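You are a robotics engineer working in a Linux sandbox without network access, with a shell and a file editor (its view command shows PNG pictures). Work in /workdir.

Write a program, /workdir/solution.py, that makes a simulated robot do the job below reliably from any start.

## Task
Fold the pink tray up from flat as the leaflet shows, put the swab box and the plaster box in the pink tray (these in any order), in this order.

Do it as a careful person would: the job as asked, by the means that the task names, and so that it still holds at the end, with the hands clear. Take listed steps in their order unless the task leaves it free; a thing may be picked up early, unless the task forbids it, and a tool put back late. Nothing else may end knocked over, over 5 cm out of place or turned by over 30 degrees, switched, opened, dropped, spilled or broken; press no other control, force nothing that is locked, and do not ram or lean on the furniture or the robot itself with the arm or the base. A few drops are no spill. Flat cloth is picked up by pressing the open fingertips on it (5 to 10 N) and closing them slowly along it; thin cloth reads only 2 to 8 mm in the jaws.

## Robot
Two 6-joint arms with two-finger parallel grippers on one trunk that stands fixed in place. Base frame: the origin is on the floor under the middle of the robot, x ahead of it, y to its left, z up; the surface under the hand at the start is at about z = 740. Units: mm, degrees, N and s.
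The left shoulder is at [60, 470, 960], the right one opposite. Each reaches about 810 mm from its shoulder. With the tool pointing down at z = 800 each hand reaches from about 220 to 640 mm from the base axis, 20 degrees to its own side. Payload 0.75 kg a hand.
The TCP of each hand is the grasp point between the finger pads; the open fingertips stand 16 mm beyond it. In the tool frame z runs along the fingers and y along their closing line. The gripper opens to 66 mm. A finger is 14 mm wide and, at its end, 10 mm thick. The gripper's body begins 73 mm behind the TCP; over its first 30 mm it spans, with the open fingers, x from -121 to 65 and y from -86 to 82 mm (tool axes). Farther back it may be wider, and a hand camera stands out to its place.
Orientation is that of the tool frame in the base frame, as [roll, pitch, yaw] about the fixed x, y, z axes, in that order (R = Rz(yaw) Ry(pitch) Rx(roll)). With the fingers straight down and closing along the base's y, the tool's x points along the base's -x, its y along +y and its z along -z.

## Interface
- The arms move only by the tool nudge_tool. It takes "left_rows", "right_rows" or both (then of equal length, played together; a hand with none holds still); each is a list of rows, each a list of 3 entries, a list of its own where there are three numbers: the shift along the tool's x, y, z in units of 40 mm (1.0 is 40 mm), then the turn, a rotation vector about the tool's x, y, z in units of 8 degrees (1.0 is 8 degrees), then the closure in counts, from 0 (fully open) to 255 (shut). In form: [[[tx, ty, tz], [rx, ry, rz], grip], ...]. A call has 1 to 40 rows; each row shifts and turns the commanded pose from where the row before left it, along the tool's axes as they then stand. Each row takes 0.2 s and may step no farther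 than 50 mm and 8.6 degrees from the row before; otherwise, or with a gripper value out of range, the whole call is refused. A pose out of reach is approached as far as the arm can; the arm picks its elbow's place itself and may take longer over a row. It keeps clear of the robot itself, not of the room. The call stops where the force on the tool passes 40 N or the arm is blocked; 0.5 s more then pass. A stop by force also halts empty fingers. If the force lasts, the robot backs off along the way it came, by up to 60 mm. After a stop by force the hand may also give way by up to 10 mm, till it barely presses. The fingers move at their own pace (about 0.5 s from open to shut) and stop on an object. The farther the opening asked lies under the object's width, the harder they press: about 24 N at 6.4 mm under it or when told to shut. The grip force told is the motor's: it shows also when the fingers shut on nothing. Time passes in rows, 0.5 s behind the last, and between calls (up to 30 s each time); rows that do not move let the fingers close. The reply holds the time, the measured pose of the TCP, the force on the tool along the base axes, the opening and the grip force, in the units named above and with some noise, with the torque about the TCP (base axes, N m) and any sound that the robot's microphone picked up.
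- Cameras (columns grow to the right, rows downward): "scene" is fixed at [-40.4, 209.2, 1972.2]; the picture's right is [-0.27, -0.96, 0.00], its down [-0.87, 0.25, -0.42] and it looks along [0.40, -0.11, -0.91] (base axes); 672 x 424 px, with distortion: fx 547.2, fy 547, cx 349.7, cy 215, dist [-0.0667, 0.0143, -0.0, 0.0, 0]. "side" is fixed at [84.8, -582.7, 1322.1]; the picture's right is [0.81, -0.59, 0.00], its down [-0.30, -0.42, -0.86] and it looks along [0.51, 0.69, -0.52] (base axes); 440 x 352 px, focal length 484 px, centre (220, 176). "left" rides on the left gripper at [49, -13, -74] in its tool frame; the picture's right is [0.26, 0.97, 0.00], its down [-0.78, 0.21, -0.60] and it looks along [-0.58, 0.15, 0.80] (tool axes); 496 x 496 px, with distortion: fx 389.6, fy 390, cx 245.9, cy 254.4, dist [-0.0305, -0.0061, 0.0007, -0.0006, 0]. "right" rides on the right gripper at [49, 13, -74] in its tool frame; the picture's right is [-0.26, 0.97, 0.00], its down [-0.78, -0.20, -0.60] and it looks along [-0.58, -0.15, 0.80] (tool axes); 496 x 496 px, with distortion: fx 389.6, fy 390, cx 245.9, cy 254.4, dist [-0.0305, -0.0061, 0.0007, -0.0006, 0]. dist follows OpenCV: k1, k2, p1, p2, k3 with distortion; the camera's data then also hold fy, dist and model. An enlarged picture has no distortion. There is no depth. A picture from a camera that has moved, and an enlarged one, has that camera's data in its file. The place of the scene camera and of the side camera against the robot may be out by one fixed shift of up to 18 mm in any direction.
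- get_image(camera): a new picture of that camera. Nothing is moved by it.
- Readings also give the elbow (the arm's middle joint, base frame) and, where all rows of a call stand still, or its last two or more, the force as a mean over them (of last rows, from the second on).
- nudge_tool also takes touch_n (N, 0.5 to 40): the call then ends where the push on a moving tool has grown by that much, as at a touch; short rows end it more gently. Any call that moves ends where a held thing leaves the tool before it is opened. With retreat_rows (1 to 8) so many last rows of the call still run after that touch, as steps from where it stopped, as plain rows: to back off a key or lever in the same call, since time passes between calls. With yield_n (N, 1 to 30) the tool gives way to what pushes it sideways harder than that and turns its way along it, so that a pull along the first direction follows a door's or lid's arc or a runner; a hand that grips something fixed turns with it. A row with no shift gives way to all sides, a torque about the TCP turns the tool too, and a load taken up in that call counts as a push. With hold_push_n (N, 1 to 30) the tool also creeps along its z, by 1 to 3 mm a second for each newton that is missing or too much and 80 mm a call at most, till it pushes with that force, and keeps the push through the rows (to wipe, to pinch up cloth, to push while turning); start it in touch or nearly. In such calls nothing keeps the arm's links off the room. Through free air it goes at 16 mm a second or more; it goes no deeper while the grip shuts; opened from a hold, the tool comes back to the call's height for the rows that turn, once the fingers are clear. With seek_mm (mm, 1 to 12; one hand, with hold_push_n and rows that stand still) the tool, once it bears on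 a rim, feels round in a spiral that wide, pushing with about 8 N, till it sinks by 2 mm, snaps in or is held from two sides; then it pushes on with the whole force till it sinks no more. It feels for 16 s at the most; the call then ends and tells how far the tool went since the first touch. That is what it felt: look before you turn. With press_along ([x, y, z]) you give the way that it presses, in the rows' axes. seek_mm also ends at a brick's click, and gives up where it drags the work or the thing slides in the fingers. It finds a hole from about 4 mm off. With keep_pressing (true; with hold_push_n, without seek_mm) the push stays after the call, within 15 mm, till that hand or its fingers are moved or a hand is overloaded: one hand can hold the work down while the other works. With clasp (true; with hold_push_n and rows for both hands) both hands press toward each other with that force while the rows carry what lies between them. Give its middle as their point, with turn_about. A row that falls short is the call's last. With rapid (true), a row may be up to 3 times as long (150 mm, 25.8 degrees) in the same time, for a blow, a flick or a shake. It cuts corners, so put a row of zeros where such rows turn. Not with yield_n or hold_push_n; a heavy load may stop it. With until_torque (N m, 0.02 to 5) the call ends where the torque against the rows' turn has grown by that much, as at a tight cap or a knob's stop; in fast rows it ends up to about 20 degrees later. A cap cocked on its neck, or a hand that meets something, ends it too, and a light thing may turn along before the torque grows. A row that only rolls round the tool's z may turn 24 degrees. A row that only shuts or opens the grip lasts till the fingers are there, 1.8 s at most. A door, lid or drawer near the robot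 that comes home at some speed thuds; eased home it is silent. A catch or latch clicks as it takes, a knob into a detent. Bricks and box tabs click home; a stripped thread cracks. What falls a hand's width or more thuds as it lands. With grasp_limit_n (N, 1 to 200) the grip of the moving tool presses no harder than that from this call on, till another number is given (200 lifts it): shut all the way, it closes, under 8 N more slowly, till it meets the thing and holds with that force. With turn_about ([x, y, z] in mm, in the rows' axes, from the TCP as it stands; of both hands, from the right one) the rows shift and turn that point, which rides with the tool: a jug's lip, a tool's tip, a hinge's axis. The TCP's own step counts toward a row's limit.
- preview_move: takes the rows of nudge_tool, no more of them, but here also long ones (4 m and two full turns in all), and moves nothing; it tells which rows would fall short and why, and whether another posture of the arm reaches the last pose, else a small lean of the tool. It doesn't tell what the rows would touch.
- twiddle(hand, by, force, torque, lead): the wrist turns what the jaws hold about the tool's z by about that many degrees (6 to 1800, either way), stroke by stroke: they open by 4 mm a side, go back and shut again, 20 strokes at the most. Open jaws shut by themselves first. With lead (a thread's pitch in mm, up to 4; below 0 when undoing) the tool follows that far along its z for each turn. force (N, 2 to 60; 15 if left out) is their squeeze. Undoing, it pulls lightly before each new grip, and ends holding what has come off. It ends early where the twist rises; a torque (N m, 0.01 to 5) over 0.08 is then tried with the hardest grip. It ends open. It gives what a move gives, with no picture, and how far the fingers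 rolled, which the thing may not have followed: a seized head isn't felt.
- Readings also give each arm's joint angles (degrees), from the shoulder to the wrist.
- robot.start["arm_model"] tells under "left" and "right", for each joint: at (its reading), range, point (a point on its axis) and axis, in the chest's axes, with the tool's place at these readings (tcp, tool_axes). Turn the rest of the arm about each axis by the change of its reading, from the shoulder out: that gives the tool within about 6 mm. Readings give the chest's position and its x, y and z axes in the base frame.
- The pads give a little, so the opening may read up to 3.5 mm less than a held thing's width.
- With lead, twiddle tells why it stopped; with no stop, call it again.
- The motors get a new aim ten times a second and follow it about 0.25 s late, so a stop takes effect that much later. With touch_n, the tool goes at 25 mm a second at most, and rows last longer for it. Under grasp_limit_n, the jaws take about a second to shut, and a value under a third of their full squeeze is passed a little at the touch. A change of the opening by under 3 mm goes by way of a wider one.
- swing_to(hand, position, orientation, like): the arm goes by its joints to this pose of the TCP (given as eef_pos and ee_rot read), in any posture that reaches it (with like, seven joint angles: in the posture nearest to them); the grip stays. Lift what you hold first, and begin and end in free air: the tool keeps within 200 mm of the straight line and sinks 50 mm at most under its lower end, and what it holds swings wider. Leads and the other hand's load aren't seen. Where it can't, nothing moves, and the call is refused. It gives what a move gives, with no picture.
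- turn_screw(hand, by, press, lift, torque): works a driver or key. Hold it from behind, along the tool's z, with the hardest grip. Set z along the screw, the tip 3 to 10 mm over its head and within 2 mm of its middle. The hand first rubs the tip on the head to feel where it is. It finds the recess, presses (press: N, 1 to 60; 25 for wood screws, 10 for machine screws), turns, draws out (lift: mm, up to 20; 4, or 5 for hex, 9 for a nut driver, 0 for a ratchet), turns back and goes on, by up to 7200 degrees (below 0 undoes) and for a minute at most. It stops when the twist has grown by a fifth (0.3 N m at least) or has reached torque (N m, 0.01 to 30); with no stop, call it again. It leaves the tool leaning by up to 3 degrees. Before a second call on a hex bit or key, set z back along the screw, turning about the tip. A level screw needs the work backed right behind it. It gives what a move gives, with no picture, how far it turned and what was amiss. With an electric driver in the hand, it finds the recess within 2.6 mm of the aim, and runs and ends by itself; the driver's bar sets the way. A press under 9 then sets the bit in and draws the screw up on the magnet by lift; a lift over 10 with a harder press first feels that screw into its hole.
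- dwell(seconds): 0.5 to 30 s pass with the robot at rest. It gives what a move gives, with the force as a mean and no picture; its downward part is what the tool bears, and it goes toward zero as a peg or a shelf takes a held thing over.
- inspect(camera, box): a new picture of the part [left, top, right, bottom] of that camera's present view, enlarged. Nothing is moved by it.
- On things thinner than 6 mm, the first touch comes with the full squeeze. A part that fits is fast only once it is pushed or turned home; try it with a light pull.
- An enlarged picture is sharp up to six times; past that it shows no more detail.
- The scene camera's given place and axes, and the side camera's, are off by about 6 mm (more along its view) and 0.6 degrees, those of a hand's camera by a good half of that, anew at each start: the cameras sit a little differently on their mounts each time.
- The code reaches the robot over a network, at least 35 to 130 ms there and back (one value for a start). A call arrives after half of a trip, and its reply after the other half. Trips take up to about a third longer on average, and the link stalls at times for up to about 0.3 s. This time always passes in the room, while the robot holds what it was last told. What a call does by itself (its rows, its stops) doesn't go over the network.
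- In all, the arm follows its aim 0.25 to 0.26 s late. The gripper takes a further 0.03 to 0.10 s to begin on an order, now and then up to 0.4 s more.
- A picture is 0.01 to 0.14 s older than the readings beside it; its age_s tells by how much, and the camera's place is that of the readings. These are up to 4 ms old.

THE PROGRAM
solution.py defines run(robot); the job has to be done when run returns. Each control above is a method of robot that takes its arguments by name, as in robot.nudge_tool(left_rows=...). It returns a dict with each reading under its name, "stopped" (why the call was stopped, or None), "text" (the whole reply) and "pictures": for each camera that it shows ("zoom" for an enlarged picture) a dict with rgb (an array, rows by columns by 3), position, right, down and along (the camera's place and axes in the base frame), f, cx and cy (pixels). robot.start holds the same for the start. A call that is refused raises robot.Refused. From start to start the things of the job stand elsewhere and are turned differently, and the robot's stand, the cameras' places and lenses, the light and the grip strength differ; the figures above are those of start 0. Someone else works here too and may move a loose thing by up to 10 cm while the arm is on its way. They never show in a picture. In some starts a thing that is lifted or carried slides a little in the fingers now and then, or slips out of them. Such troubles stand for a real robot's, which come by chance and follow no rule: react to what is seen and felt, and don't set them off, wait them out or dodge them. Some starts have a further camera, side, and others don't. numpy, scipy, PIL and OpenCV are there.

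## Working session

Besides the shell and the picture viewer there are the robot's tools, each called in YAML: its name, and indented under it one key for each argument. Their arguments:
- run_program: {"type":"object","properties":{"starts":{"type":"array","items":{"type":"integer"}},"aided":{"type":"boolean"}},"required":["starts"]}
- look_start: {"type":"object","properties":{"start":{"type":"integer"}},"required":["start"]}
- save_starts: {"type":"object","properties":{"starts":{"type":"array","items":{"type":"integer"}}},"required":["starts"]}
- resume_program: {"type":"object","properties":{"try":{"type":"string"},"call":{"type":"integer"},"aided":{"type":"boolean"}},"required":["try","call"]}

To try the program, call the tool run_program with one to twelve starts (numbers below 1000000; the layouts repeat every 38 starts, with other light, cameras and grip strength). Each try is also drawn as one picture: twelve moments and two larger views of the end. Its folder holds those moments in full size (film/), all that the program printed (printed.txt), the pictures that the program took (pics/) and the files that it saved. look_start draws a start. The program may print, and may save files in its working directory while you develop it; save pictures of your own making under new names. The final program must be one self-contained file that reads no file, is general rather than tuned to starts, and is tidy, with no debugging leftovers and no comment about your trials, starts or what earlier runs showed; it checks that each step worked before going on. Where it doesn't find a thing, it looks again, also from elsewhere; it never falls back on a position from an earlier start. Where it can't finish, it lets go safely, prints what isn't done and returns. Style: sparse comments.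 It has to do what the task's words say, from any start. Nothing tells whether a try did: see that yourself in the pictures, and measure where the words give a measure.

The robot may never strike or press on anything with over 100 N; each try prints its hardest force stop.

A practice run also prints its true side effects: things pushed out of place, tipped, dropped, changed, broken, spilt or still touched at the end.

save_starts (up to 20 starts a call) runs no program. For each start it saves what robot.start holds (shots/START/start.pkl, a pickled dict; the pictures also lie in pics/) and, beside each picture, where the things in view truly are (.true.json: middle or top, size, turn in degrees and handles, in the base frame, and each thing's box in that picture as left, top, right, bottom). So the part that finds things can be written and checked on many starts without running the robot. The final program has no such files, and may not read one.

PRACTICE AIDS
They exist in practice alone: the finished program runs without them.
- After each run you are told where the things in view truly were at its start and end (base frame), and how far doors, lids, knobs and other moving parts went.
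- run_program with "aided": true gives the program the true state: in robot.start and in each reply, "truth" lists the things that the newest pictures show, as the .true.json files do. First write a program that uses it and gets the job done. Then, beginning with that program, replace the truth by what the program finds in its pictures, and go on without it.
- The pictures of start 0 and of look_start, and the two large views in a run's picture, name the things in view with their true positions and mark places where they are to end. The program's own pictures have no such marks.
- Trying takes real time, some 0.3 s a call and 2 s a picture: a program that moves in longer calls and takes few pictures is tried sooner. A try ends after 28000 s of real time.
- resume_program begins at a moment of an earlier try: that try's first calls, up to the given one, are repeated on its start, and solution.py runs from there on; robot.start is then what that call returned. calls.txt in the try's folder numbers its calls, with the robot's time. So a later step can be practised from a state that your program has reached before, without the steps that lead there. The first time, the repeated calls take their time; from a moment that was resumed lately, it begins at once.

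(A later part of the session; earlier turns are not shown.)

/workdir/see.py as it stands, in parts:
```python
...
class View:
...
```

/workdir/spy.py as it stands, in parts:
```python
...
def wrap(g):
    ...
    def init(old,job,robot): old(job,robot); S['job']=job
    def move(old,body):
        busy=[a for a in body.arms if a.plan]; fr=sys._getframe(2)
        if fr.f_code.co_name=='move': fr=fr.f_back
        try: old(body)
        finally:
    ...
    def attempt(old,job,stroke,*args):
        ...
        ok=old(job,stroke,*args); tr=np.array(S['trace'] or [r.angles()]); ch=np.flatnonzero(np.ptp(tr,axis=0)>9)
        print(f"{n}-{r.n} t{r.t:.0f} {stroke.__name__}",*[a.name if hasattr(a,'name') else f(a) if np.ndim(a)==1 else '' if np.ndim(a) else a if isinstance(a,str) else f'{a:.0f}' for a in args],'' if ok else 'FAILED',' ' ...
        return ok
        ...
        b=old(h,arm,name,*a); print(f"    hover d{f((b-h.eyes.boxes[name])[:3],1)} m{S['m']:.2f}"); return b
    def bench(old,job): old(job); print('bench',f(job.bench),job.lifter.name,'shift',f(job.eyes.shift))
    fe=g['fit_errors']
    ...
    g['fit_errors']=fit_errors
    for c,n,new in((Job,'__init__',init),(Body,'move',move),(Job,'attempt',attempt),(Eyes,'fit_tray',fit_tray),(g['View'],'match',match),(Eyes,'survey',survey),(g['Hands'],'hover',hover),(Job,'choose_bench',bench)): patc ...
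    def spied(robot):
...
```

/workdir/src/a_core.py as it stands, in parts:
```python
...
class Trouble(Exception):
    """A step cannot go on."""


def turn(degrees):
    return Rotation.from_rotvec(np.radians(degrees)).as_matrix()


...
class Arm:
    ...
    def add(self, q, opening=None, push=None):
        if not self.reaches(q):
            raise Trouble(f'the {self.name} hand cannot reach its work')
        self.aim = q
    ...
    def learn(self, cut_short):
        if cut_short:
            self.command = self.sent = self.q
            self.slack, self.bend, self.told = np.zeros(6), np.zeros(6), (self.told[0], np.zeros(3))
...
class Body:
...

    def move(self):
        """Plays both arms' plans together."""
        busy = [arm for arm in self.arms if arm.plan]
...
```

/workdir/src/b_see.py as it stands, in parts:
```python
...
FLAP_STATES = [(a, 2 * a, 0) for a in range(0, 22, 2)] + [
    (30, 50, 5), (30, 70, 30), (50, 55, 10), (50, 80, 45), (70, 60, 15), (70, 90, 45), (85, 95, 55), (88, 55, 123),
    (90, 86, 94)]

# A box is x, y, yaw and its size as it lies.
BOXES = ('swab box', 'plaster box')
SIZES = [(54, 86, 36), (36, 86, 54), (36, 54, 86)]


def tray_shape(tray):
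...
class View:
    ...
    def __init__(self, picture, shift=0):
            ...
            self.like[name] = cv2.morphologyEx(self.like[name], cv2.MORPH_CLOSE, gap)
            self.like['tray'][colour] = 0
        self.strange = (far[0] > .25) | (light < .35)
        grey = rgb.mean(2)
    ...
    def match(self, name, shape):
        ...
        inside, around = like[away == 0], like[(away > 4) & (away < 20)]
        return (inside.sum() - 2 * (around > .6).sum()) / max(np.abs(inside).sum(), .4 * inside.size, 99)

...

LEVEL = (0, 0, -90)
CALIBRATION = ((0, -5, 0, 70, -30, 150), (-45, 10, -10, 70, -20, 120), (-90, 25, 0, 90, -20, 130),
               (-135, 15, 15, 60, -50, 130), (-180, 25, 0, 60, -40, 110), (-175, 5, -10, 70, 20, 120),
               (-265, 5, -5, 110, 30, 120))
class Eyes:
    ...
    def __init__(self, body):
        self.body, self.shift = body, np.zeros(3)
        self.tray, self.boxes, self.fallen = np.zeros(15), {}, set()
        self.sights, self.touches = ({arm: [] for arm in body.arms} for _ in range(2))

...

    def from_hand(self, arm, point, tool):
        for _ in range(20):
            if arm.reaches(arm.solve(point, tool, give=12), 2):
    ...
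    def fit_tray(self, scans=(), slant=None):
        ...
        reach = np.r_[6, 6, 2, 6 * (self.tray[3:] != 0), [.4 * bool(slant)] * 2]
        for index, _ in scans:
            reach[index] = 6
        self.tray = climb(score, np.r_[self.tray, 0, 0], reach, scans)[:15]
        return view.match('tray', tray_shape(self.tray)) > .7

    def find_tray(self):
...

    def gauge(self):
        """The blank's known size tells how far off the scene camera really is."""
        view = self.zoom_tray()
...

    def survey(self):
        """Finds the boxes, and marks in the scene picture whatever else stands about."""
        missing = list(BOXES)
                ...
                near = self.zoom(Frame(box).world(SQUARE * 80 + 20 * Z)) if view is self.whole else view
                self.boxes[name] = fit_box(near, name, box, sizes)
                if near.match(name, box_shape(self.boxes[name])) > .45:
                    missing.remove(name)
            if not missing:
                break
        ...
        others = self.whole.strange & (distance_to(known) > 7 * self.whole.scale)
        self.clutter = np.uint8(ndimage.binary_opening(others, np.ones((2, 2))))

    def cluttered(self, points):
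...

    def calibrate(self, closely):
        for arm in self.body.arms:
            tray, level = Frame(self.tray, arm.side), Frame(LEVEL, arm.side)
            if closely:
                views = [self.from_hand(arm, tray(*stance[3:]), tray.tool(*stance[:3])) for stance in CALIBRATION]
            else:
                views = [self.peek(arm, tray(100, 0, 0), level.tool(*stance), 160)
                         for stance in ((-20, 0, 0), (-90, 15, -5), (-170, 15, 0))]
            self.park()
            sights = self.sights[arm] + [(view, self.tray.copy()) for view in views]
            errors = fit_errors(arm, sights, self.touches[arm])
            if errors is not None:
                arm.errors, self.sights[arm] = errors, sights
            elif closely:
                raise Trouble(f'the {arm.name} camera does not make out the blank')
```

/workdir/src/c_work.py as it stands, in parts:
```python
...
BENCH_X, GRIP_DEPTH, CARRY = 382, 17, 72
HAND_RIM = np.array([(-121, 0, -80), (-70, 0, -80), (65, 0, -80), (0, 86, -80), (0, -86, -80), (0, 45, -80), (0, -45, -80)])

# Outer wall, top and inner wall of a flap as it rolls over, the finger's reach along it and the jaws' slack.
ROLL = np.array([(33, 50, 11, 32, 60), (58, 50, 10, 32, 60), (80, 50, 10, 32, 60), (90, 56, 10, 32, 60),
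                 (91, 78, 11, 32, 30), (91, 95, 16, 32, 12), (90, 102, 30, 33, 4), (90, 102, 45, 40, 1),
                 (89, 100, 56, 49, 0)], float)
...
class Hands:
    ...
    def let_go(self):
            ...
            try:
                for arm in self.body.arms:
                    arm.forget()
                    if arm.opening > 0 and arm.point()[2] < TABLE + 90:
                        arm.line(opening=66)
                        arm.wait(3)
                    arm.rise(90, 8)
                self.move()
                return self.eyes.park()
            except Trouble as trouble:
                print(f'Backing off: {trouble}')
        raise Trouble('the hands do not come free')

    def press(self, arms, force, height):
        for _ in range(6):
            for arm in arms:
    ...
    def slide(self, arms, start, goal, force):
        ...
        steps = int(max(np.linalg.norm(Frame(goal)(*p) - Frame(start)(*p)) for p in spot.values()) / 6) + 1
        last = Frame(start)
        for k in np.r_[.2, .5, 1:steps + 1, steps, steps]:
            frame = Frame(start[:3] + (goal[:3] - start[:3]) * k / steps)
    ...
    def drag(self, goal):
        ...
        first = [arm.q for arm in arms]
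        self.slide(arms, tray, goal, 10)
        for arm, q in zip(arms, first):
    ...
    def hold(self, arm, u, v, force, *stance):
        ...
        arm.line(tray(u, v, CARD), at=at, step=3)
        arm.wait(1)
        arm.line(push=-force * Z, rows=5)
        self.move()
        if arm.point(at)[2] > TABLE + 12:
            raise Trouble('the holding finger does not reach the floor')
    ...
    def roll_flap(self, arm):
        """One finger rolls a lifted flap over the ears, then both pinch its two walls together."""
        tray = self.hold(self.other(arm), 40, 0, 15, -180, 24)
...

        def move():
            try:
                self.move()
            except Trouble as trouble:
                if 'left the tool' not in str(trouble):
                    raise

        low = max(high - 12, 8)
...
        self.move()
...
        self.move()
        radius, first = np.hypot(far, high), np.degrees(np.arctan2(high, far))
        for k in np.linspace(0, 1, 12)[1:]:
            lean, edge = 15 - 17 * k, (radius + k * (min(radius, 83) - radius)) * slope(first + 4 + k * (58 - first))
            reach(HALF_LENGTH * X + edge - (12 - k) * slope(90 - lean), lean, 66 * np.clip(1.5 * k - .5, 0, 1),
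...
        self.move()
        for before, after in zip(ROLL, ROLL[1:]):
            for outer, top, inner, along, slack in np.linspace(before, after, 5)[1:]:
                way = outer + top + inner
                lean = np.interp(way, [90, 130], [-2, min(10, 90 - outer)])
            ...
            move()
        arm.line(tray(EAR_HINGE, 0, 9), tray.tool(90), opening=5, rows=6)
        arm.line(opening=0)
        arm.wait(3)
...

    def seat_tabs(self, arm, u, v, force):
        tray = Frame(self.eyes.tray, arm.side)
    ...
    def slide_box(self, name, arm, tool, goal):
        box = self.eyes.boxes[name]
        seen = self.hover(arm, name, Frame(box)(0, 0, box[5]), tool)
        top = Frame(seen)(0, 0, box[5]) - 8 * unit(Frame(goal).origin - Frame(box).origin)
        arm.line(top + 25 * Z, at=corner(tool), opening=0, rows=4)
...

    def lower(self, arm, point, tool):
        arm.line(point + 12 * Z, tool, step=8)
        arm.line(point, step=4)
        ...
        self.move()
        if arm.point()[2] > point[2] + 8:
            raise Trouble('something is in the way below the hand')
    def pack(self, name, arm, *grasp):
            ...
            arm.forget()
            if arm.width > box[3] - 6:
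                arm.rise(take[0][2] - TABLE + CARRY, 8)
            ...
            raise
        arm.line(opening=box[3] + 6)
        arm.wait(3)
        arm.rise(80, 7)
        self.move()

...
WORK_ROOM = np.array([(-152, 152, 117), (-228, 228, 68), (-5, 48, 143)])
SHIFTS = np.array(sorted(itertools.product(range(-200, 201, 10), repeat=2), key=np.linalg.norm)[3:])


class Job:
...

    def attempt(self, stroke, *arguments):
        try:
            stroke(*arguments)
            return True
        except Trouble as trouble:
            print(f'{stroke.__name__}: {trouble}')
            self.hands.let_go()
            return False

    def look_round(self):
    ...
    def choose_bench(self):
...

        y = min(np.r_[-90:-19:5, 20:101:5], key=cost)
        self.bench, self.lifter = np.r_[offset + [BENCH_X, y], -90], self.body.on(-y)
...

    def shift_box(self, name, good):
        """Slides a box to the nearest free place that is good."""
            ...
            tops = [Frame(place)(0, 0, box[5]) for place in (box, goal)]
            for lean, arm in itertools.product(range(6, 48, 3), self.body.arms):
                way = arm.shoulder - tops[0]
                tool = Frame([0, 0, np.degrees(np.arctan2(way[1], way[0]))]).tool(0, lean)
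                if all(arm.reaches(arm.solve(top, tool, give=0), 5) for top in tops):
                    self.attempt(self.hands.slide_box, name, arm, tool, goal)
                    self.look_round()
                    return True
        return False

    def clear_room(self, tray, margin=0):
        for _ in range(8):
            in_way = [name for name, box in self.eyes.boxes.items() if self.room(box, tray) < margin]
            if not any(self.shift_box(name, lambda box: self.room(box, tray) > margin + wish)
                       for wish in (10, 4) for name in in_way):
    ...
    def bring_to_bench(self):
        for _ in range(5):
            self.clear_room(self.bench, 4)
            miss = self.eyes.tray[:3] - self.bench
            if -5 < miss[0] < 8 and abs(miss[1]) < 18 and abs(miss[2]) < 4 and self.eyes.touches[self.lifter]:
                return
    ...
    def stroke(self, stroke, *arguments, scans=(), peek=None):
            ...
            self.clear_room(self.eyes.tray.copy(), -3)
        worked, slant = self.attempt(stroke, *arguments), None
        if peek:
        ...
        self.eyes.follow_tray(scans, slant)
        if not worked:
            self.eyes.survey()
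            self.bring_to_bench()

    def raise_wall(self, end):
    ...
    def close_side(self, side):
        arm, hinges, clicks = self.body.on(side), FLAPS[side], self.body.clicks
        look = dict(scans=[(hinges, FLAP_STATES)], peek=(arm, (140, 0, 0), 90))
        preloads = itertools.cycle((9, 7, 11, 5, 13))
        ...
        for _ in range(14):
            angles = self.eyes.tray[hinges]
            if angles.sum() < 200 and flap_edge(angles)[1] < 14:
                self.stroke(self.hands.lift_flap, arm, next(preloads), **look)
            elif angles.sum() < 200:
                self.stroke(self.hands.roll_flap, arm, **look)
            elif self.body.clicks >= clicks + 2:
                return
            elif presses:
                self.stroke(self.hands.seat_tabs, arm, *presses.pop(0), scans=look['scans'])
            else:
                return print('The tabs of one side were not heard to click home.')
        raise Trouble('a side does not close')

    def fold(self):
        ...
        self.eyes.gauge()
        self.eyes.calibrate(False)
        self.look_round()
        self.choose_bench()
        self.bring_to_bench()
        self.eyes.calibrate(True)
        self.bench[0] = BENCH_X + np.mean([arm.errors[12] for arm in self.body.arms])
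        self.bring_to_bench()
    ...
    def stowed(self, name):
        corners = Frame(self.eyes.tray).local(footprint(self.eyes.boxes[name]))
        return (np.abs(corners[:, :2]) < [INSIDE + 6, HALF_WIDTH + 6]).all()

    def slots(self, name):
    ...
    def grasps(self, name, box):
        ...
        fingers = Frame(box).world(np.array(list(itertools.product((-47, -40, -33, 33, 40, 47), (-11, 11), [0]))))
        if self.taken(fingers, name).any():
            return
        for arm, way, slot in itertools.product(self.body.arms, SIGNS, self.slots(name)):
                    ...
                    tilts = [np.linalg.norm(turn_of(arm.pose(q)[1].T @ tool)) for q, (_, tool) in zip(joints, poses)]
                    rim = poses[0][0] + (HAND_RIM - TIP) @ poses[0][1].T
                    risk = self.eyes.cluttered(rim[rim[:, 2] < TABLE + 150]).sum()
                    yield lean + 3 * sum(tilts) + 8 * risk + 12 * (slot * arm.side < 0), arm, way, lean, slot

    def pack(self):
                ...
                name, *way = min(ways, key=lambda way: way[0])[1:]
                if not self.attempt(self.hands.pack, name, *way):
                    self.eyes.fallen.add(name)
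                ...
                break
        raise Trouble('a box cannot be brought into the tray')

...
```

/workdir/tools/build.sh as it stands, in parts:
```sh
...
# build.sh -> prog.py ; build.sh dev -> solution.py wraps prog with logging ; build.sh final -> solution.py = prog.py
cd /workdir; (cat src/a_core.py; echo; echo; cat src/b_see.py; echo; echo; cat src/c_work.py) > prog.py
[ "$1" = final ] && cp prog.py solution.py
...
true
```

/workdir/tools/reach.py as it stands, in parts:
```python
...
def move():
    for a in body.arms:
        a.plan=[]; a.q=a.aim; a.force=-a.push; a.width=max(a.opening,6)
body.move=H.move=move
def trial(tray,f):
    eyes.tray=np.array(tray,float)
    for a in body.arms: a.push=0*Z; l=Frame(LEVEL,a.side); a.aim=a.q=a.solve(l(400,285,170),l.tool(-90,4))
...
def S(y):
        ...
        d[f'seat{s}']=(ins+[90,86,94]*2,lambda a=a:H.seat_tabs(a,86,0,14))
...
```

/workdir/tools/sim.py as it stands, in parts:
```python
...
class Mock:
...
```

```bash
cd /workdir
for n in 14 15 16 21; do echo == $n; grep "boxes\|slide_box\|pack " /tmp/sim/$n/log.txt | cut -c1-130 | sed 's/ m[01].*z758 t0 \[/ [/; s/ m[01].*//' | uniq | head -14; done 2>&1 | head -70
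```

```text
== 14
    boxes [545 -26 -81 54 86 36] [536 -159 -56 54 86 36]
22-43 t57 slide_box swab box right  [555 44 -81 54 86 36]  
    boxes [555 43 -82 54 86 36] [536 -159 -56 54 86 36]
48-63 t86 slide_box plaster box right  [546 -189 -56 54 86 36]  
    boxes [555 43 -82 54 86 36] [545 -188 -56 54 86 36]
321-330 t822 pack plaster box right -1 0 38  
    boxes [555 43 -82 54 86 36] [392 -56 91 54 86 36]
335-344 t850 pack swab box left -1 35 -37  
    boxes [392 21 89 54 86 36] [392 -56 91 54 86 36]
The tray is folded and holds both boxes.
== 15
    boxes [499 209 82 54 86 36] [568 -73 -21 54 86 36]
22-36 t53 slide_box swab box left  [529 209 82 54 86 36]  
    boxes [529 209 82 54 86 36] [568 -73 -21 54 86 36]
41-54 t79 slide_box plaster box right  [588 -73 -21 54 86 36]  
    boxes [529 209 82 54 86 36] [588 -73 -21 54 86 36]
300-309 t790 pack swab box left -1 0 -38  
    boxes [414 18 90 54 86 36] [588 -73 -21 54 86 36]
314-323 t821 pack plaster box right -1 20 37  
    boxes [414 18 90 54 86 36] [413 -59 90 54 86 36]
The tray is folded and holds both boxes.
== 16
    boxes [590 141 -43 54 86 36] [605 -193 -21 54 86 36]
275-284 t797 pack plaster box right -1 30 38  
    boxes [590 141 -43 54 86 36] [405 -78 -90 54 86 36]
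289-298 t828 pack swab box left 1 0 -36  
    boxes [406 -1 -90 54 86 36] [405 -77 -90 54 86 36]
The tray is folded and holds both boxes.
== 21
    boxes [538 -56 85 54 86 36] [550 -238 5 54 86 36]
22-40 t55 slide_box swab box right  [558 -6 85 54 86 36]  
    boxes [558 -6 85 54 86 36] [550 -238 5 54 86 36]
296-305 t798 pack plaster box right -1 0 38  
    boxes [558 -6 85 54 86 36] [398 -90 90 54 86 36]
310-319 t825 pack swab box left 1 35 -37  
    boxes [398 -15 90 54 86 36] [398 -90 90 54 86 36]
The tray is folded and holds both boxes.
```

```bash
cd /workdir; cp -r src state/src_057; python - <<'E'
def sub(f,pairs):
    s=open(f).read()
    for a,b in pairs:
        assert s.count(a)==1,(s.count(a),a)
        s=s.replace(a,b)
    open(f,'w').write(s)
sub('src/a_core.py',[
('''    """A step cannot go on."""
''','''    """A step cannot go on."""


class OutOfReach(Trouble):
    pass
'''),
("raise Trouble(f'the {self.name} hand cannot reach its work')","raise OutOfReach(f'the {self.name} hand cannot reach its work')"),
('''    def move(self):
        """Plays both arms' plans together."""''','''    def move(self, harmless=None):
        """Plays both arms' plans together; a stop is trouble unless it is of the harmless kind."""'''),
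('''            if cut_short:
                raise Trouble(f'a move was cut short ({cut_short})')''','''            if cut_short and harmless and harmless in cut_short:
                return False
            if cut_short:
                raise Trouble(f'a move was cut short ({cut_short})')
        return True'''),
])
sub('src/b_see.py',[
("""(85, 95, 55), (88, 55, 123),
    (90, 86, 94)]
""","""(85, 95, 55), (88, 55, 123),
    (50, 40, 65), (30, 130, 30), (90, 88, 92)]
"""),
("""SIZES = [(54, 86, 36), (36, 86, 54), (36, 54, 86)]
""","""SIZES = [(54, 86, 36), (36, 86, 54), (36, 54, 86)]
ON_RIM = (54, 86, 72)
"""),
("""            self.like['tray'][colour] = 0
""","""            self.like['tray'][self.like[name] > .35] = 0
"""),
("max(np.abs(inside).sum(), .4 * inside.size, 99)","max(np.abs(inside).sum(), .3 * inside.size, 99)"),
("""        self.tray, self.boxes, self.fallen = np.zeros(15), {}, set()
""","""        self.tray, self.locked, self.boxes, self.fallen = np.zeros(15), [], {}, set()
"""),
("""        arm.wait(1)
        self.body.move()
        return HandView(self.body.call('get_image', camera=arm.name)['pictures'][arm.name], arm)
""","""        arm.wait(1)
        self.body.move()
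        return self.glance(arm)
"""),
("""    def from_hand(self, arm, point, tool):
""","""    def glance(self, arm):
        return HandView(self.body.call('get_image', camera=arm.name)['pictures'][arm.name], arm)

    def from_hand(self, arm, point, tool):
"""),
("""        for index, _ in scans:
            reach[index] = 6
""","""        reach[self.locked] = 0
        for index, _ in scans:
            reach[index] = 6
"""),
("""tray_shape(self.tray)) > .7
""","""tray_shape(self.tray)) > .65
"""),
("""    def gauge(self):
""","""    def flap_in_hand(self, arm, angles):
        \"\"\"The tray, with the flap that this hand is folding, as the hand's own camera sees it.\"\"\"
        view, tray, reach = self.glance(arm), self.tray.copy(), np.r_[2, 2, np.zeros(13)]
        tray[FLAPS[arm.side]], reach[FLAPS[arm.side]] = angles, (8, 8, 0)
        return climb(lambda tray: view.score('tray', tray_shape(tray)), tray, reach)

    def gauge(self):
"""),
("""                self.boxes[name] = fit_box(near, name, box, sizes)
                if near.match(name, box_shape(self.boxes[name])) > .45:
                    missing.remove(name)
""","""                box = fit_box(near, name, box, sizes)
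                if name in self.fallen and 0 < self.within(footprint(box, -8)).mean() < 1:
                    box = fit_box(near, name, np.r_[box[:3], ON_RIM])
                if near.match(name, box_shape(box)) > .45:
                    self.boxes[name] = box
                    missing.remove(name)
"""),
("""    def survey(self):
""","""    def within(self, points, margin=0):
        return (np.abs(Frame(self.tray).local(points)[:, :2]) - margin < [HALF_LENGTH, HALF_WIDTH]).all(1)

    def survey(self):
"""),
("""    def calibrate(self, closely):
        for arm in self.body.arms:
            tray, level = Frame(self.tray, arm.side), Frame(LEVEL, arm.side)
            if closely:
                views = [self.from_hand(arm, tray(*stance[3:]), tray.tool(*stance[:3])) for stance in CALIBRATION]
            else:
                views = [self.peek(arm, tray(100, 0, 0), level.tool(*stance), 160)
                         for stance in ((-20, 0, 0), (-90, 15, -5), (-170, 15, 0))]
            self.park()
            sights = self.sights[arm] + [(view, self.tray.copy()) for view in views]
            errors = fit_errors(arm, sights, self.touches[arm])
            if errors is not None:
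                arm.errors, self.sights[arm] = errors, sights
            elif closely:
                raise Trouble(f'the {arm.name} camera does not make out the blank')""",
"""    def risk(self, point, tool):
        \"\"\"How much of the gripper's body, where it is low, seems to stand over other things.\"\"\"
        body = point + (HAND_BODY - TIP) @ tool.T
        return self.cluttered(body[body[:, 2] < TABLE + 155]).sum()

    def calibrate(self, arm, closely):
        before = self.tray.copy()
        tray, level = Frame(before, arm.side), Frame(LEVEL, arm.side)
        if closely:
            views = [self.from_hand(arm, tray(*stance[3:]), tray.tool(*stance[:3])) for stance in CALIBRATION]
        else:
            views = [self.peek(arm, tray(100, 0, 0), level.tool(*stance), 160)
                     for stance in ((-20, 0, 0), (-90, 15, -5), (-170, 15, 0))]
        self.follow_tray()
        if np.abs(self.tray - before).max() > 3:
            return False
        sights = self.sights[arm] + [(view, (before + self.tray) / 2) for view in views]
        errors = fit_errors(arm, sights, self.touches[arm])
        if errors is not None:
            arm.errors, self.sights[arm] = errors, sights
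        return errors is not None"""),
("""LEVEL = (0, 0, -90)
""","""LEVEL = (0, 0, -90)
HAND_BODY = np.array([(x, y, -78) for x in range(-130, 81, 15) for y in range(-90, 91, 15) if min(abs(x), abs(y)) < 36])
"""),
])
sub('src/c_work.py',[
("""HAND_RIM = np.array([(-121, 0, -80), (-70, 0, -80), (65, 0, -80), (0, 86, -80), (0, -86, -80), (0, 45, -80), (0, -45, -80)])
""",""),
("""(80, 50, 10, 32, 60), (90, 56, 10, 32, 60),
                 (91, 78, 11, 32, 30), (91, 95, 16, 32, 12), (90, 102, 30, 33, 4),""","""(80, 50, 10, 32, 60), (88, 58, 10, 32, 60),
                 (89, 80, 11, 32, 30), (89, 97, 16, 32, 12), (89, 103, 30, 33, 4),"""),
("""        last = Frame(start)
""","""        last, jolts = Frame(start), 0
"""),
("""            self.move()
            last = frame
""","""            if not self.move('force' if jolts < 2 else None):
                jolts, load, lag = jolts + 1, dict.fromkeys(arms, force), dict.fromkeys(arms, 0 * Z)
            last = frame
"""),
("""        self.slide(arms, tray, goal, 10)""","""        self.slide(arms, tray, goal, 7.5)"""),
("""        def move():
            try:
                self.move()
            except Trouble as trouble:
                if 'left the tool' not in str(trouble):
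                    raise

        low = max(high - 12, 8)
        arm.swing(tray(HALF_LENGTH + far + 14, 0, 85), tray.tool(68, 15), TIP + 8.5 * lead, 0)
        self.move()
        reach([HALF_LENGTH + far + 14, 0, low], 15, 0, heading=68, step=7)
        reach([HALF_LENGTH + far - 4, 0, low], 15, 0, heading=68, step=4)
""","""        low = max(high - 12, 8)
        arm.swing(tray(HALF_LENGTH + far + 14, 0, 85), tray.tool(72, 12), TIP + 8.5 * lead, 0)
        self.move()
        reach([HALF_LENGTH + far + 14, 0, low], 12, 0, heading=72, step=7)
        reach([HALF_LENGTH + far - 4, 0, low], 12, 0, heading=72, step=4)
"""),
("lean, edge = 15 - 17 * k,","lean, edge = 12 - 14 * k,"),
("heading=68 + 22 * k)","heading=72 + 18 * k)"),
('''        """One finger rolls a lifted flap over the ears, then both pinch its two walls together."""''','''        """One finger rolls a lifted flap over the ears and down into the tray."""'''),
("""        for before, after in zip(ROLL, ROLL[1:]):
            for outer, top, inner, along, slack in np.linspace(before, after, 5)[1:]:
""","""        path = ROLL.copy()
        for stage in range(1, len(path)):
            for outer, top, inner, along, slack in np.linspace(path[stage - 1], path[stage], 5)[1:]:
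"""),
])
s=open('src/c_work.py').read()
a=s.index("            move()\n        arm.line(tray(EAR_HINGE, 0, 9)"); b=s.index("    def seat_tabs")
s=s[:a]+'''            self.move('left the tool')
            if stage == 1:
                # The finger sticks where it has met the card; the rest of the path has to suit that place.
                seen = self.eyes.flap_in_hand(arm, (55, 56, 11))
                outer = seen[FLAPS[arm.side][0]]
                finger = Frame(seen, arm.side).local(arm.point(TIP + lead * (arm.width / 2 + 8.5)))
                along = np.linalg.norm((finger - foot - PANELS[0] * slope(outer) - PANELS[1] * slope(outer + 56))[::2])
                path[2:-1, 3] += np.clip(along - 31, -10, 4)
        self.pinch_flap(arm, tray)

    def pinch_flap(self, arm, tray):
        """Pinches a rolled flap's two walls together and strokes them down till the tabs click."""
        clicks = self.body.clicks

        def then(rest, *point, **line):
            arm.line(*point, **line)
            arm.wait(rest)
            self.move('left the tool')

        for force in 12, 17, 20:
            arm.line(tray(EAR_HINGE, 0, 12), tray.tool(90), opening=min(arm.opening, 10), rows=6)
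            then(3, opening=0)
            if arm.width > 7.5:
                then(2, tray(EAR_HINGE, 0, 13), push=8 * Z, rows=4)
            then(1, arm.point(), push=0 * Z, rows=2)
            arm.line(arm.point() - 2 * Z, push=-force * Z, rows=4)
            then(4, opening=4)
            arm.line(arm.point(), push=0 * Z, rows=3)
            then(2, opening=10)
            if self.body.clicks >= clicks + 2:
                break
        then(2, arm.point(q=arm.aim) - 8 * tray.axes[:, 0] + 8 * Z, opening=66, rows=3)
        arm.rise(85)
        self.move()

    def open_flap(self, arm):
        """Rolls a flap that has stayed half closed out flat again."""
        tray = self.hold(self.other(arm), 62, 0, 16, -180, 28)
        far, high = flap_edge(self.eyes.tray[FLAPS[arm.side]])
        tool, u = tray.tool(90, 2), HALF_LENGTH + far - 14
        at = corner(tool, tray.axes[:, 0]) * [0, 1, 1]
        arm.swing(tray(u, 0, 95), tool, at, 0)
        arm.line(tray(u, 0, max(high - 16, 10)), at=at, step=6)
        self.move()
        for spot in (u + 20, min(high - 12, 50)), (125, 43), (150, 30), (165, 18), (174, CARD):
            if spot[0] > u + 15:
                arm.line(tray(spot[0], 0, spot[1]), at=at, step=4)
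        arm.line(push=-10 * Z, rows=3)
        arm.wait(2)
        self.move()
        arm.rise(85)
        self.move()

'''+s[b:]
open('src/c_work.py','w').write(s)
sub('src/c_work.py',[
("""    def lower(self, arm, point, tool):
""","""    def lower(self, arm, point, tool, short=GRIP_DEPTH + 3):
"""),
("arm.point()[2] > point[2] + 8:","arm.point()[2] > point[2] + short:"),
("""        self.move()
        self.lower(arm, *take)
        arm.line(opening=box[3] - 12)
        arm.wait(4)
        self.move()
        if abs(arm.width - box[3] + 1) > 5:
            raise Trouble(f'the fingers missed the {name}')
""","""        self.move()
        self.lower(arm, *take, 8)
        arm.line(opening=24)
        arm.wait(4)
        self.move()
        if arm.width < 31:
            raise Trouble(f'the fingers missed the {name}')
"""),
("if arm.width > box[3] - 6:","if arm.width > 31:"),
("arm.line(opening=box[3] + 6)","arm.line(opening=arm.width + 8)"),
("""        arm.rise(80, 7)
""","""        arm.rise(max(80, box[5] + 25), 7)
"""),
("""            stroke(*arguments)
            return True
        except Trouble as trouble:
            print(f'{stroke.__name__}: {trouble}')
            self.hands.let_go()
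            return False
""","""            stroke(*arguments)
        except Trouble as trouble:
            print(f'{stroke.__name__}: {trouble}')
            self.hands.let_go()
            return trouble
"""),
("""    def attempt(self, stroke, *arguments):
""",'''    def attempt(self, stroke, *arguments):
        """Gives the trouble that ended a stroke early, if any."""
'''),
("np.r_[-90:-19:5, 20:101:5]","np.r_[-85:-19:5, 20:91:5]"),
("""            for lean, arm in itertools.product(range(6, 48, 3), self.body.arms):
                way = arm.shoulder - tops[0]
                tool = Frame([0, 0, np.degrees(np.arctan2(way[1], way[0]))]).tool(0, lean)
                if all(arm.reaches(arm.solve(top, tool, give=0), 5) for top in tops):
                    self.attempt(self.hands.slide_box, name, arm, tool, goal)
                    self.look_round()
                    return True
        return False
""","""            ways = []
            for lean, arm, heading in itertools.product(range(6, 48, 3), self.body.arms, (0, -35, 35, -70, 70)):
                way = arm.shoulder - tops[0]
                tool = Frame([0, 0, np.degrees(np.arctan2(way[1], way[0]))]).tool(heading, lean)
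                if all(arm.reaches(arm.solve(top, tool, give=0), 5) for top in tops):
                    ways.append((lean + abs(heading) / 20 + 2 * sum(self.eyes.risk(top, tool) for top in tops), arm, tool))
            if ways:
                self.attempt(self.hands.slide_box, name, *min(ways, key=lambda way: way[0])[1:], goal)
                self.look_round()
                return True
        return False
"""),
("""        for _ in range(5):
            self.clear_room(self.bench, 4)
""","""        for _ in range(8):
            self.clear_room(self.bench, 4)
"""),
("abs(miss[1]) < 18 and","abs(miss[1]) < 15 and"),
("worked, slant = self.attempt(stroke, *arguments), None","trouble, slant = self.attempt(stroke, *arguments), None"),
("""        if not worked:
            self.eyes.survey()
            self.bring_to_bench()
""","""        if trouble:
            self.eyes.survey()
        if isinstance(trouble, OutOfReach):
            self.bring_to_bench()
"""),
("""            angles = self.eyes.tray[hinges]
            if angles.sum() < 200 and flap_edge(angles)[1] < 14:
                self.stroke(self.hands.lift_flap, arm, next(preloads), **look)
            elif angles.sum() < 200:
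                self.stroke(self.hands.roll_flap, arm, **look)
            elif self.body.clicks >= clicks + 2:
                return
            elif presses:
                self.stroke(self.hands.seat_tabs, arm, *presses.pop(0), scans=look['scans'])
            else:
                return print('The tabs of one side were not heard to click home.')
        raise Trouble('a side does not close')
""","""            angles, clicked = self.eyes.tray[hinges], self.body.clicks >= clicks + 2
            closed = angles[0] > 76
            if closed and (clicked or not presses):
                self.eyes.tray[hinges + ears] = *FLAP_STATES[-1], 90, 90
                self.eyes.locked += hinges + ears
                return None if clicked else print('The tabs of one side were not heard to click home.')
            if closed:
                self.stroke(self.hands.seat_tabs, arm, *presses.pop(0), scans=look['scans'])
            elif angles.sum() > 95 and not opened:
                self.stroke(self.hands.open_flap, arm, **look)
            elif flap_edge(angles)[1] < 14:
                self.stroke(self.hands.lift_flap, arm, next(preloads), **look)
            else:
                self.stroke(self.hands.roll_flap, arm, **look)
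            opened = not closed and angles.sum() > 95 and not opened
        raise Trouble('a side does not close')
"""),
("""        look = dict(scans""","""        ears, opened = [EARS[end, side] for end in SIGNS], False
        look = dict(scans"""),
("""        self.eyes.calibrate(False)
        self.look_round()
        self.choose_bench()
        self.bring_to_bench()
        self.eyes.calibrate(True)
        self.bench[0]""","""        for arm in self.body.arms:
            any(self.eyes.calibrate(arm, False) for _ in range(2))
        self.eyes.survey()
        self.choose_bench()
        for arm in self.body.arms:
            for _ in range(3):
                self.bring_to_bench()
                if self.eyes.calibrate(arm, True):
                    break
            else:
                raise Trouble(f'the {arm.name} camera does not make out the blank')
        self.bench[0]"""),
("""        corners = Frame(self.eyes.tray).local(footprint(self.eyes.boxes[name]))
        return (np.abs(corners[:, :2]) < [INSIDE + 6, HALF_WIDTH + 6]).all()
""","""        box = self.eyes.boxes[name]
        return box[5] != ON_RIM[2] and self.eyes.within(footprint(box), 8).all()
"""),
("""        if self.taken(fingers, name).any():
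""","""        if box[5] < ON_RIM[2] and self.taken(fingers, name).any():
"""),
("""                    rim = poses[0][0] + (HAND_RIM - TIP) @ poses[0][1].T
                    risk = self.eyes.cluttered(rim[rim[:, 2] < TABLE + 150]).sum()
                    yield lean + 3 * sum(tilts) + 8 * risk + 12 * (slot * arm.side < 0), arm, way, lean, slot
""","""                    cost = lean + 3 * sum(tilts) + 2 * self.eyes.risk(*poses[0]) + 12 * (slot * arm.side < 0)
                    yield cost, arm, way, lean, slot
"""),
("if not self.attempt(self.hands.pack, name, *way):","if self.attempt(self.hands.pack, name, *way):"),
])
sub('spy.py',[
("    def move(old,body):","    def move(old,body,*h):"),
("""        if fr.f_code.co_name=='move': fr=fr.f_back
        try: old(body)""","""        if fr.f_code.co_name=='then': fr=fr.f_back
        try: return old(body,*h)"""),
("'' if ok else 'FAILED'","'FAILED' if ok else ''"),
("    def bench(old,job)","""    def flap(old,e,arm,a):
        t=old(e,arm,a); i=g['FLAPS'][arm.side]; print(f"    FLAP {S['r'].n} {f(t[i])} true {f(S['r'].angles()[np.array(i)-3])} d{f(t[:2]-e.tray[:2],1)}"); return t
    def bench(old,job)"""),
("(Job,'choose_bench',bench)","(Job,'choose_bench',bench),(Eyes,'flap_in_hand',flap)"),
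])
sub('tools/sim.py',[
("        finally: M.name=''\n","        finally: M.name='' if name!='slide_box' else name\n"),
("sys._getframe(6).f_code.co_name+'/'+s.name","s.name"),
("script('seat_tabs'","script('open_flap',lambda *a:0); script('seat_tabs'"),
])
sub('tools/reach.py',[("def move():","def move(*a):"),("    for a in body.arms:\n        a.plan=[]; a.q=a.aim; a.force=-a.push; a.width=max(a.opening,6)\n","    for a in body.arms:\n        a.plan=[]; a.q=a.aim; a.force=-a.push; a.width=max(a.opening,6)\n    return True\neyes.flap_in_hand=lambda arm,a:np.r_[eyes.tray[:9],a,a]\n"),
("        d[f'seat{s}']","        d[f'open{s}']=(ins+[51,36,67]*2,lambda a=a:H.open_flap(a))\n        d[f'seat{s}']")])
sub('tools/rolls.py',[("roll_flap:","(?:roll|pinch)_flap:")])
E
tools/build.sh; python tools/reach.py roll open; OMP_NUM_THREADS=1 python tools/sim.py 15 & OMP_NUM_THREADS=1 python tools/sim.py 16; wait
```

```text
roll-1 -120:2 -70:2 -10:15 10:15 70:8 140:-3(l5=174 L944 x373 -98)
open-1 -120:2 -70:2 -10:15 10:18 70:12 140:2
roll1 -120:-0(r5=-171 L944 x373 -82) -70:8 -10:15 10:15 70:2 140:2
open1 -120:3 -70:12 -10:18 10:15 70:2 140:2
15 | bench [397 -21 -90] right shift [0 0 0] | END calls 350 t852 real 58 cpu 57 clicks 4 | slides 2 drags 1 | burst -2 slide_box | tray 1 pack
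16 | bench [387 -39 -90] right shift [-1 2 5] | END calls 325 t865 real 59 cpu 59 clicks 4 | slides 0 drags 1 | tray 1 pack
```

```bash
cd /workdir; cat > /tmp/dbg.py <<'E'
import sys,os; sys.path[:0]=['/workdir','/workdir/tools']
import sim,prog; from prog import *
M=sim.M=sim.Mock(int(sys.argv[1])); print(M.obst['burst'][0],M.boxes)
old=Hands.slide_box
def sb(h,name,arm,tool,goal):
    top=Frame(h.eyes.boxes[name])(0,0,36); print(name,arm.name,top,goal,'tool x',tool[:,0].round(2),'z',tool[:,2].round(2),'risk',h.eyes.risk(top,tool),h.eyes.risk(Frame(goal)(0,0,36),tool))
    v=h.eyes.whole; im=v.image.clip(0,255).astype(np.uint8)[...,::-1].copy(); im[h.eyes.clutter>0]=(0,0,255)
    for p in v.pixels(top+(HAND_BODY-TIP)@tool.T): im[int(p[1]),int(p[0])]=(255,255,255)
    cv2.imwrite('/workdir/view/dbg.png',cv2.resize(im,None,fx=1.5,fy=1.5,interpolation=0))
    old(h,name,arm,tool,goal); print(M.worst); raise SystemExit
sb.__name__='slide_box'; Hands.slide_box=sb
prog.run(M)
E
python /tmp/dbg.py 15
```

```text
[480. 325.   0.   4. 112. 137.] {'swab box': array([483., 199., -98.,  54.,  86.,  36.]), 'plaster box': array([552., -85., -21.,  54.,  86.,  36.])}
swab box left [499.072 209.488 776.   ] [529.072 209.488  81.952  54.     86.     36.   ] tool x [-0.76 -0.64 -0.09] z [ 0.22 -0.13 -0.97] risk 3 11
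{'plate': (np.float64(90.15187634288958), '', 15), 'leaflet': (np.float64(100.91275883628349), 'slide_box', 37), 'burst': (np.float64(-1.7134647803721919), 'slide_box', 37), 'stand': (np.float64(71.02098688634175), 'slide_box', 37), 'tile': (np.float64(92.3165558182908), 'slide_box', 24), 'pack': (np.float64(90.27439217779738), '', 15), 'box': (np.float64(94.63377976252877), '', 5)}
```

View /workdir/view/dbg.png

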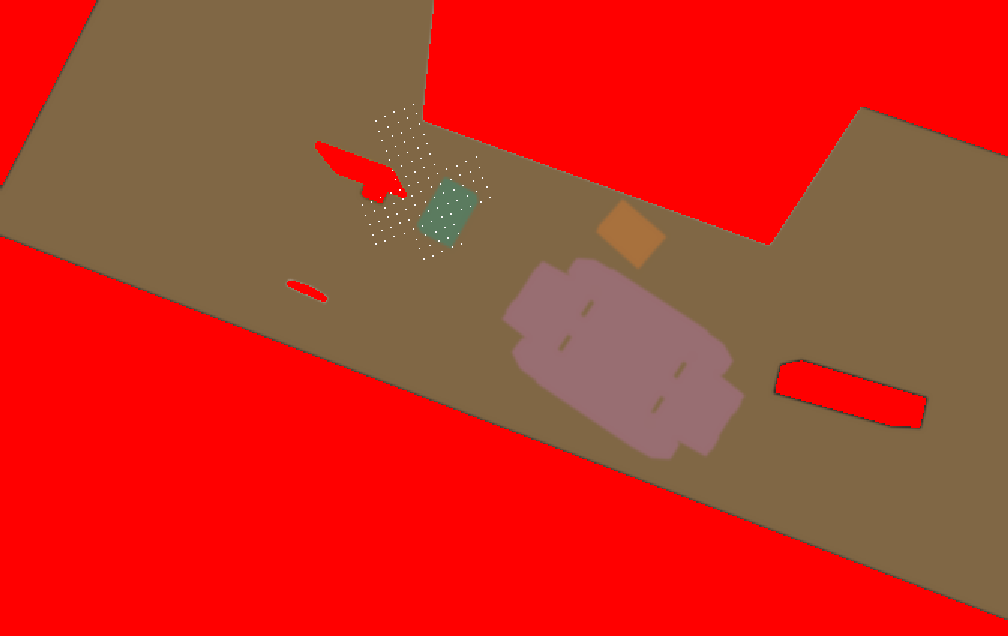

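```bash
cd /workdir; cat > tools/sub.py <<'E'
def sub(f,pairs):
    s=open(f).read()
    for a,b in pairs:
        assert s.count(a)==1,(s.count(a),a)
        s=s.replace(a,b)
    open(f,'w').write(s)
def between(f,a,b,new):
    s=open(f).read(); i=s.index(a); j=s.index(b,i); open(f,'w').write(s[:i]+new+s[j:])
E
python - <<'E'
import sys; sys.path.insert(0,'tools'); from sub import *
sub('src/b_see.py',[
("""        self.clutter = np.uint8(ndimage.binary_opening(others, np.ones((2, 2))))
""","""        not_leaflet = np.maximum(self.whole.like['grey'], self.whole.like['tray']) <= 0
        self.clutter, self.things = (np.uint8(ndimage.binary_opening(mask, np.ones((size, size))))
                                     for mask, size in ((others, 2), (others & not_leaflet, 3)))
"""),
("return self.cluttered(body[body[:, 2] < TABLE + 155]).sum()","return 4 * int(self.whole.sample(self.things, body[body[:, 2] < TABLE + 150]).sum())"),
("""\"\"\"How much of the gripper's body, where it is low, seems to stand over other things.\"\"\"""","""\"\"\"Grows with how much of the gripper's body, where it is low, seems to stand over other things.\"\"\""""),
])
between('src/c_work.py',"    def shift_box(self","    def clear_room",'''    def slides(self, name, good):
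        """Free places that are good and that a box can slide to, nearest first."""
        box = self.eyes.boxes[name]

        def blocked(box):
            points = footprint(box, 4)
            return (self.taken(points, name) | self.eyes.cluttered(points)).sum()

        for shift in SHIFTS:
            goal = box + np.r_[shift, np.zeros(4)]
            path = np.linspace(box, goal, int(np.linalg.norm(shift) / 15) + 2)
            if not blocked(goal) and max(map(blocked, path)) <= blocked(box) and good(goal):
                yield goal

    def shift_box(self, name, good):
        box, ways = self.eyes.boxes[name], []
        for goal in itertools.islice(self.slides(name, good), 6):
            tops = [Frame(place)(0, 0, box[5]) for place in (box, goal)]
            for arm, bearing, heading in itertools.product(self.body.arms, range(-90, 91, 45), range(-120, 121, 30)):
                way = arm.shoulder - tops[0]
                frame = Frame([0, 0, np.degrees(np.arctan2(way[1], way[0])) + bearing])
                for lean in range(6, 47, 5):
                    tool = frame.tool(heading - bearing, lean)
                    if all(arm.reaches(arm.solve(top, tool, give=0), 5) for top in tops):
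                        cost = lean + (abs(heading) + abs(bearing)) / 20 + np.linalg.norm(goal - box) / 4
                        ways.append((cost + sum(self.eyes.risk(top, tool) for top in tops), arm, tool, goal))
                        break
        if ways:
            self.attempt(self.hands.slide_box, name, *min(ways, key=lambda way: way[0])[1:])
            self.look_round()
        return bool(ways)

''')
sub('src/c_work.py',[("+ 2 * self.eyes.risk(*poses[0]) +","+ self.eyes.risk(*poses[0]) +")])
between('src/c_work.py',"            if ways:\n                name, *way","        raise Trouble('a box cannot",'''            best = min(ways, key=lambda way: way[0], default=[np.inf])
            if best[0] > EASY and any(self.shift_box(name, lambda box: any(
                    way[0] < EASY - 8 for way in self.grasps(name, box))) for name in names):
                continue
            if not ways:
                break
            if self.attempt(self.hands.pack, *best[1:]):
                self.eyes.fallen.add(best[1])
            self.look_round()
''')
sub('src/c_work.py',[("\nSHIFTS = ","\nEASY = 52\nSHIFTS = ")])
E
tools/build.sh dev; python /tmp/dbg.py 15 | cut -c1-330; (OMP_NUM_THREADS=1 nohup nice python tools/sim.py $(seq 0 37) > /tmp/sim_all.txt 2>&1 &)
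```

```text
[480. 325.   0.   4. 112. 137.] {'swab box': array([483., 199., -98.,  54.,  86.,  36.]), 'plaster box': array([552., -85., -21.,  54.,  86.,  36.])}
swab box left [499.072 209.488 776.   ] [529.072 189.488  81.952  54.     86.     36.   ] tool x [-0.51 -0.86 -0.1 ] z [ 0.05  0.09 -0.99] risk 0 0
{'plate': (np.float64(90.15187634288958), '', 15), 'leaflet': (np.float64(111.6518019645032), 'slide_box', 37), 'burst': (np.float64(-0.4431532736145414), 'slide_box', 30), 'stand': (np.float64(73.78360971800916), 'slide_box', 29), 'tile': (np.float64(106.42048767899348), 'slide_box', 26), 'pack': (np.float64(90.27439217779738),
```

```bash
cd /workdir; ls; cat /tmp/sim_all.txt | tail -80; wc -l src/*.py; ls runs 2>/dev/null | tail -5
```

```text
__pycache__
cal.py
core.py
dev.py
full_aided.py
job.py
lib0.py
mot.py
pics
prog.py
runs
see.py
shots
solution.py
spy.py
src
start0
state
tools
view
vis0.py
  283 src/a_core.py
  437 src/b_see.py
  632 src/c_work.py
 1352 total
057_start22
057_start3
057_start30
057_start4
057_start9
```

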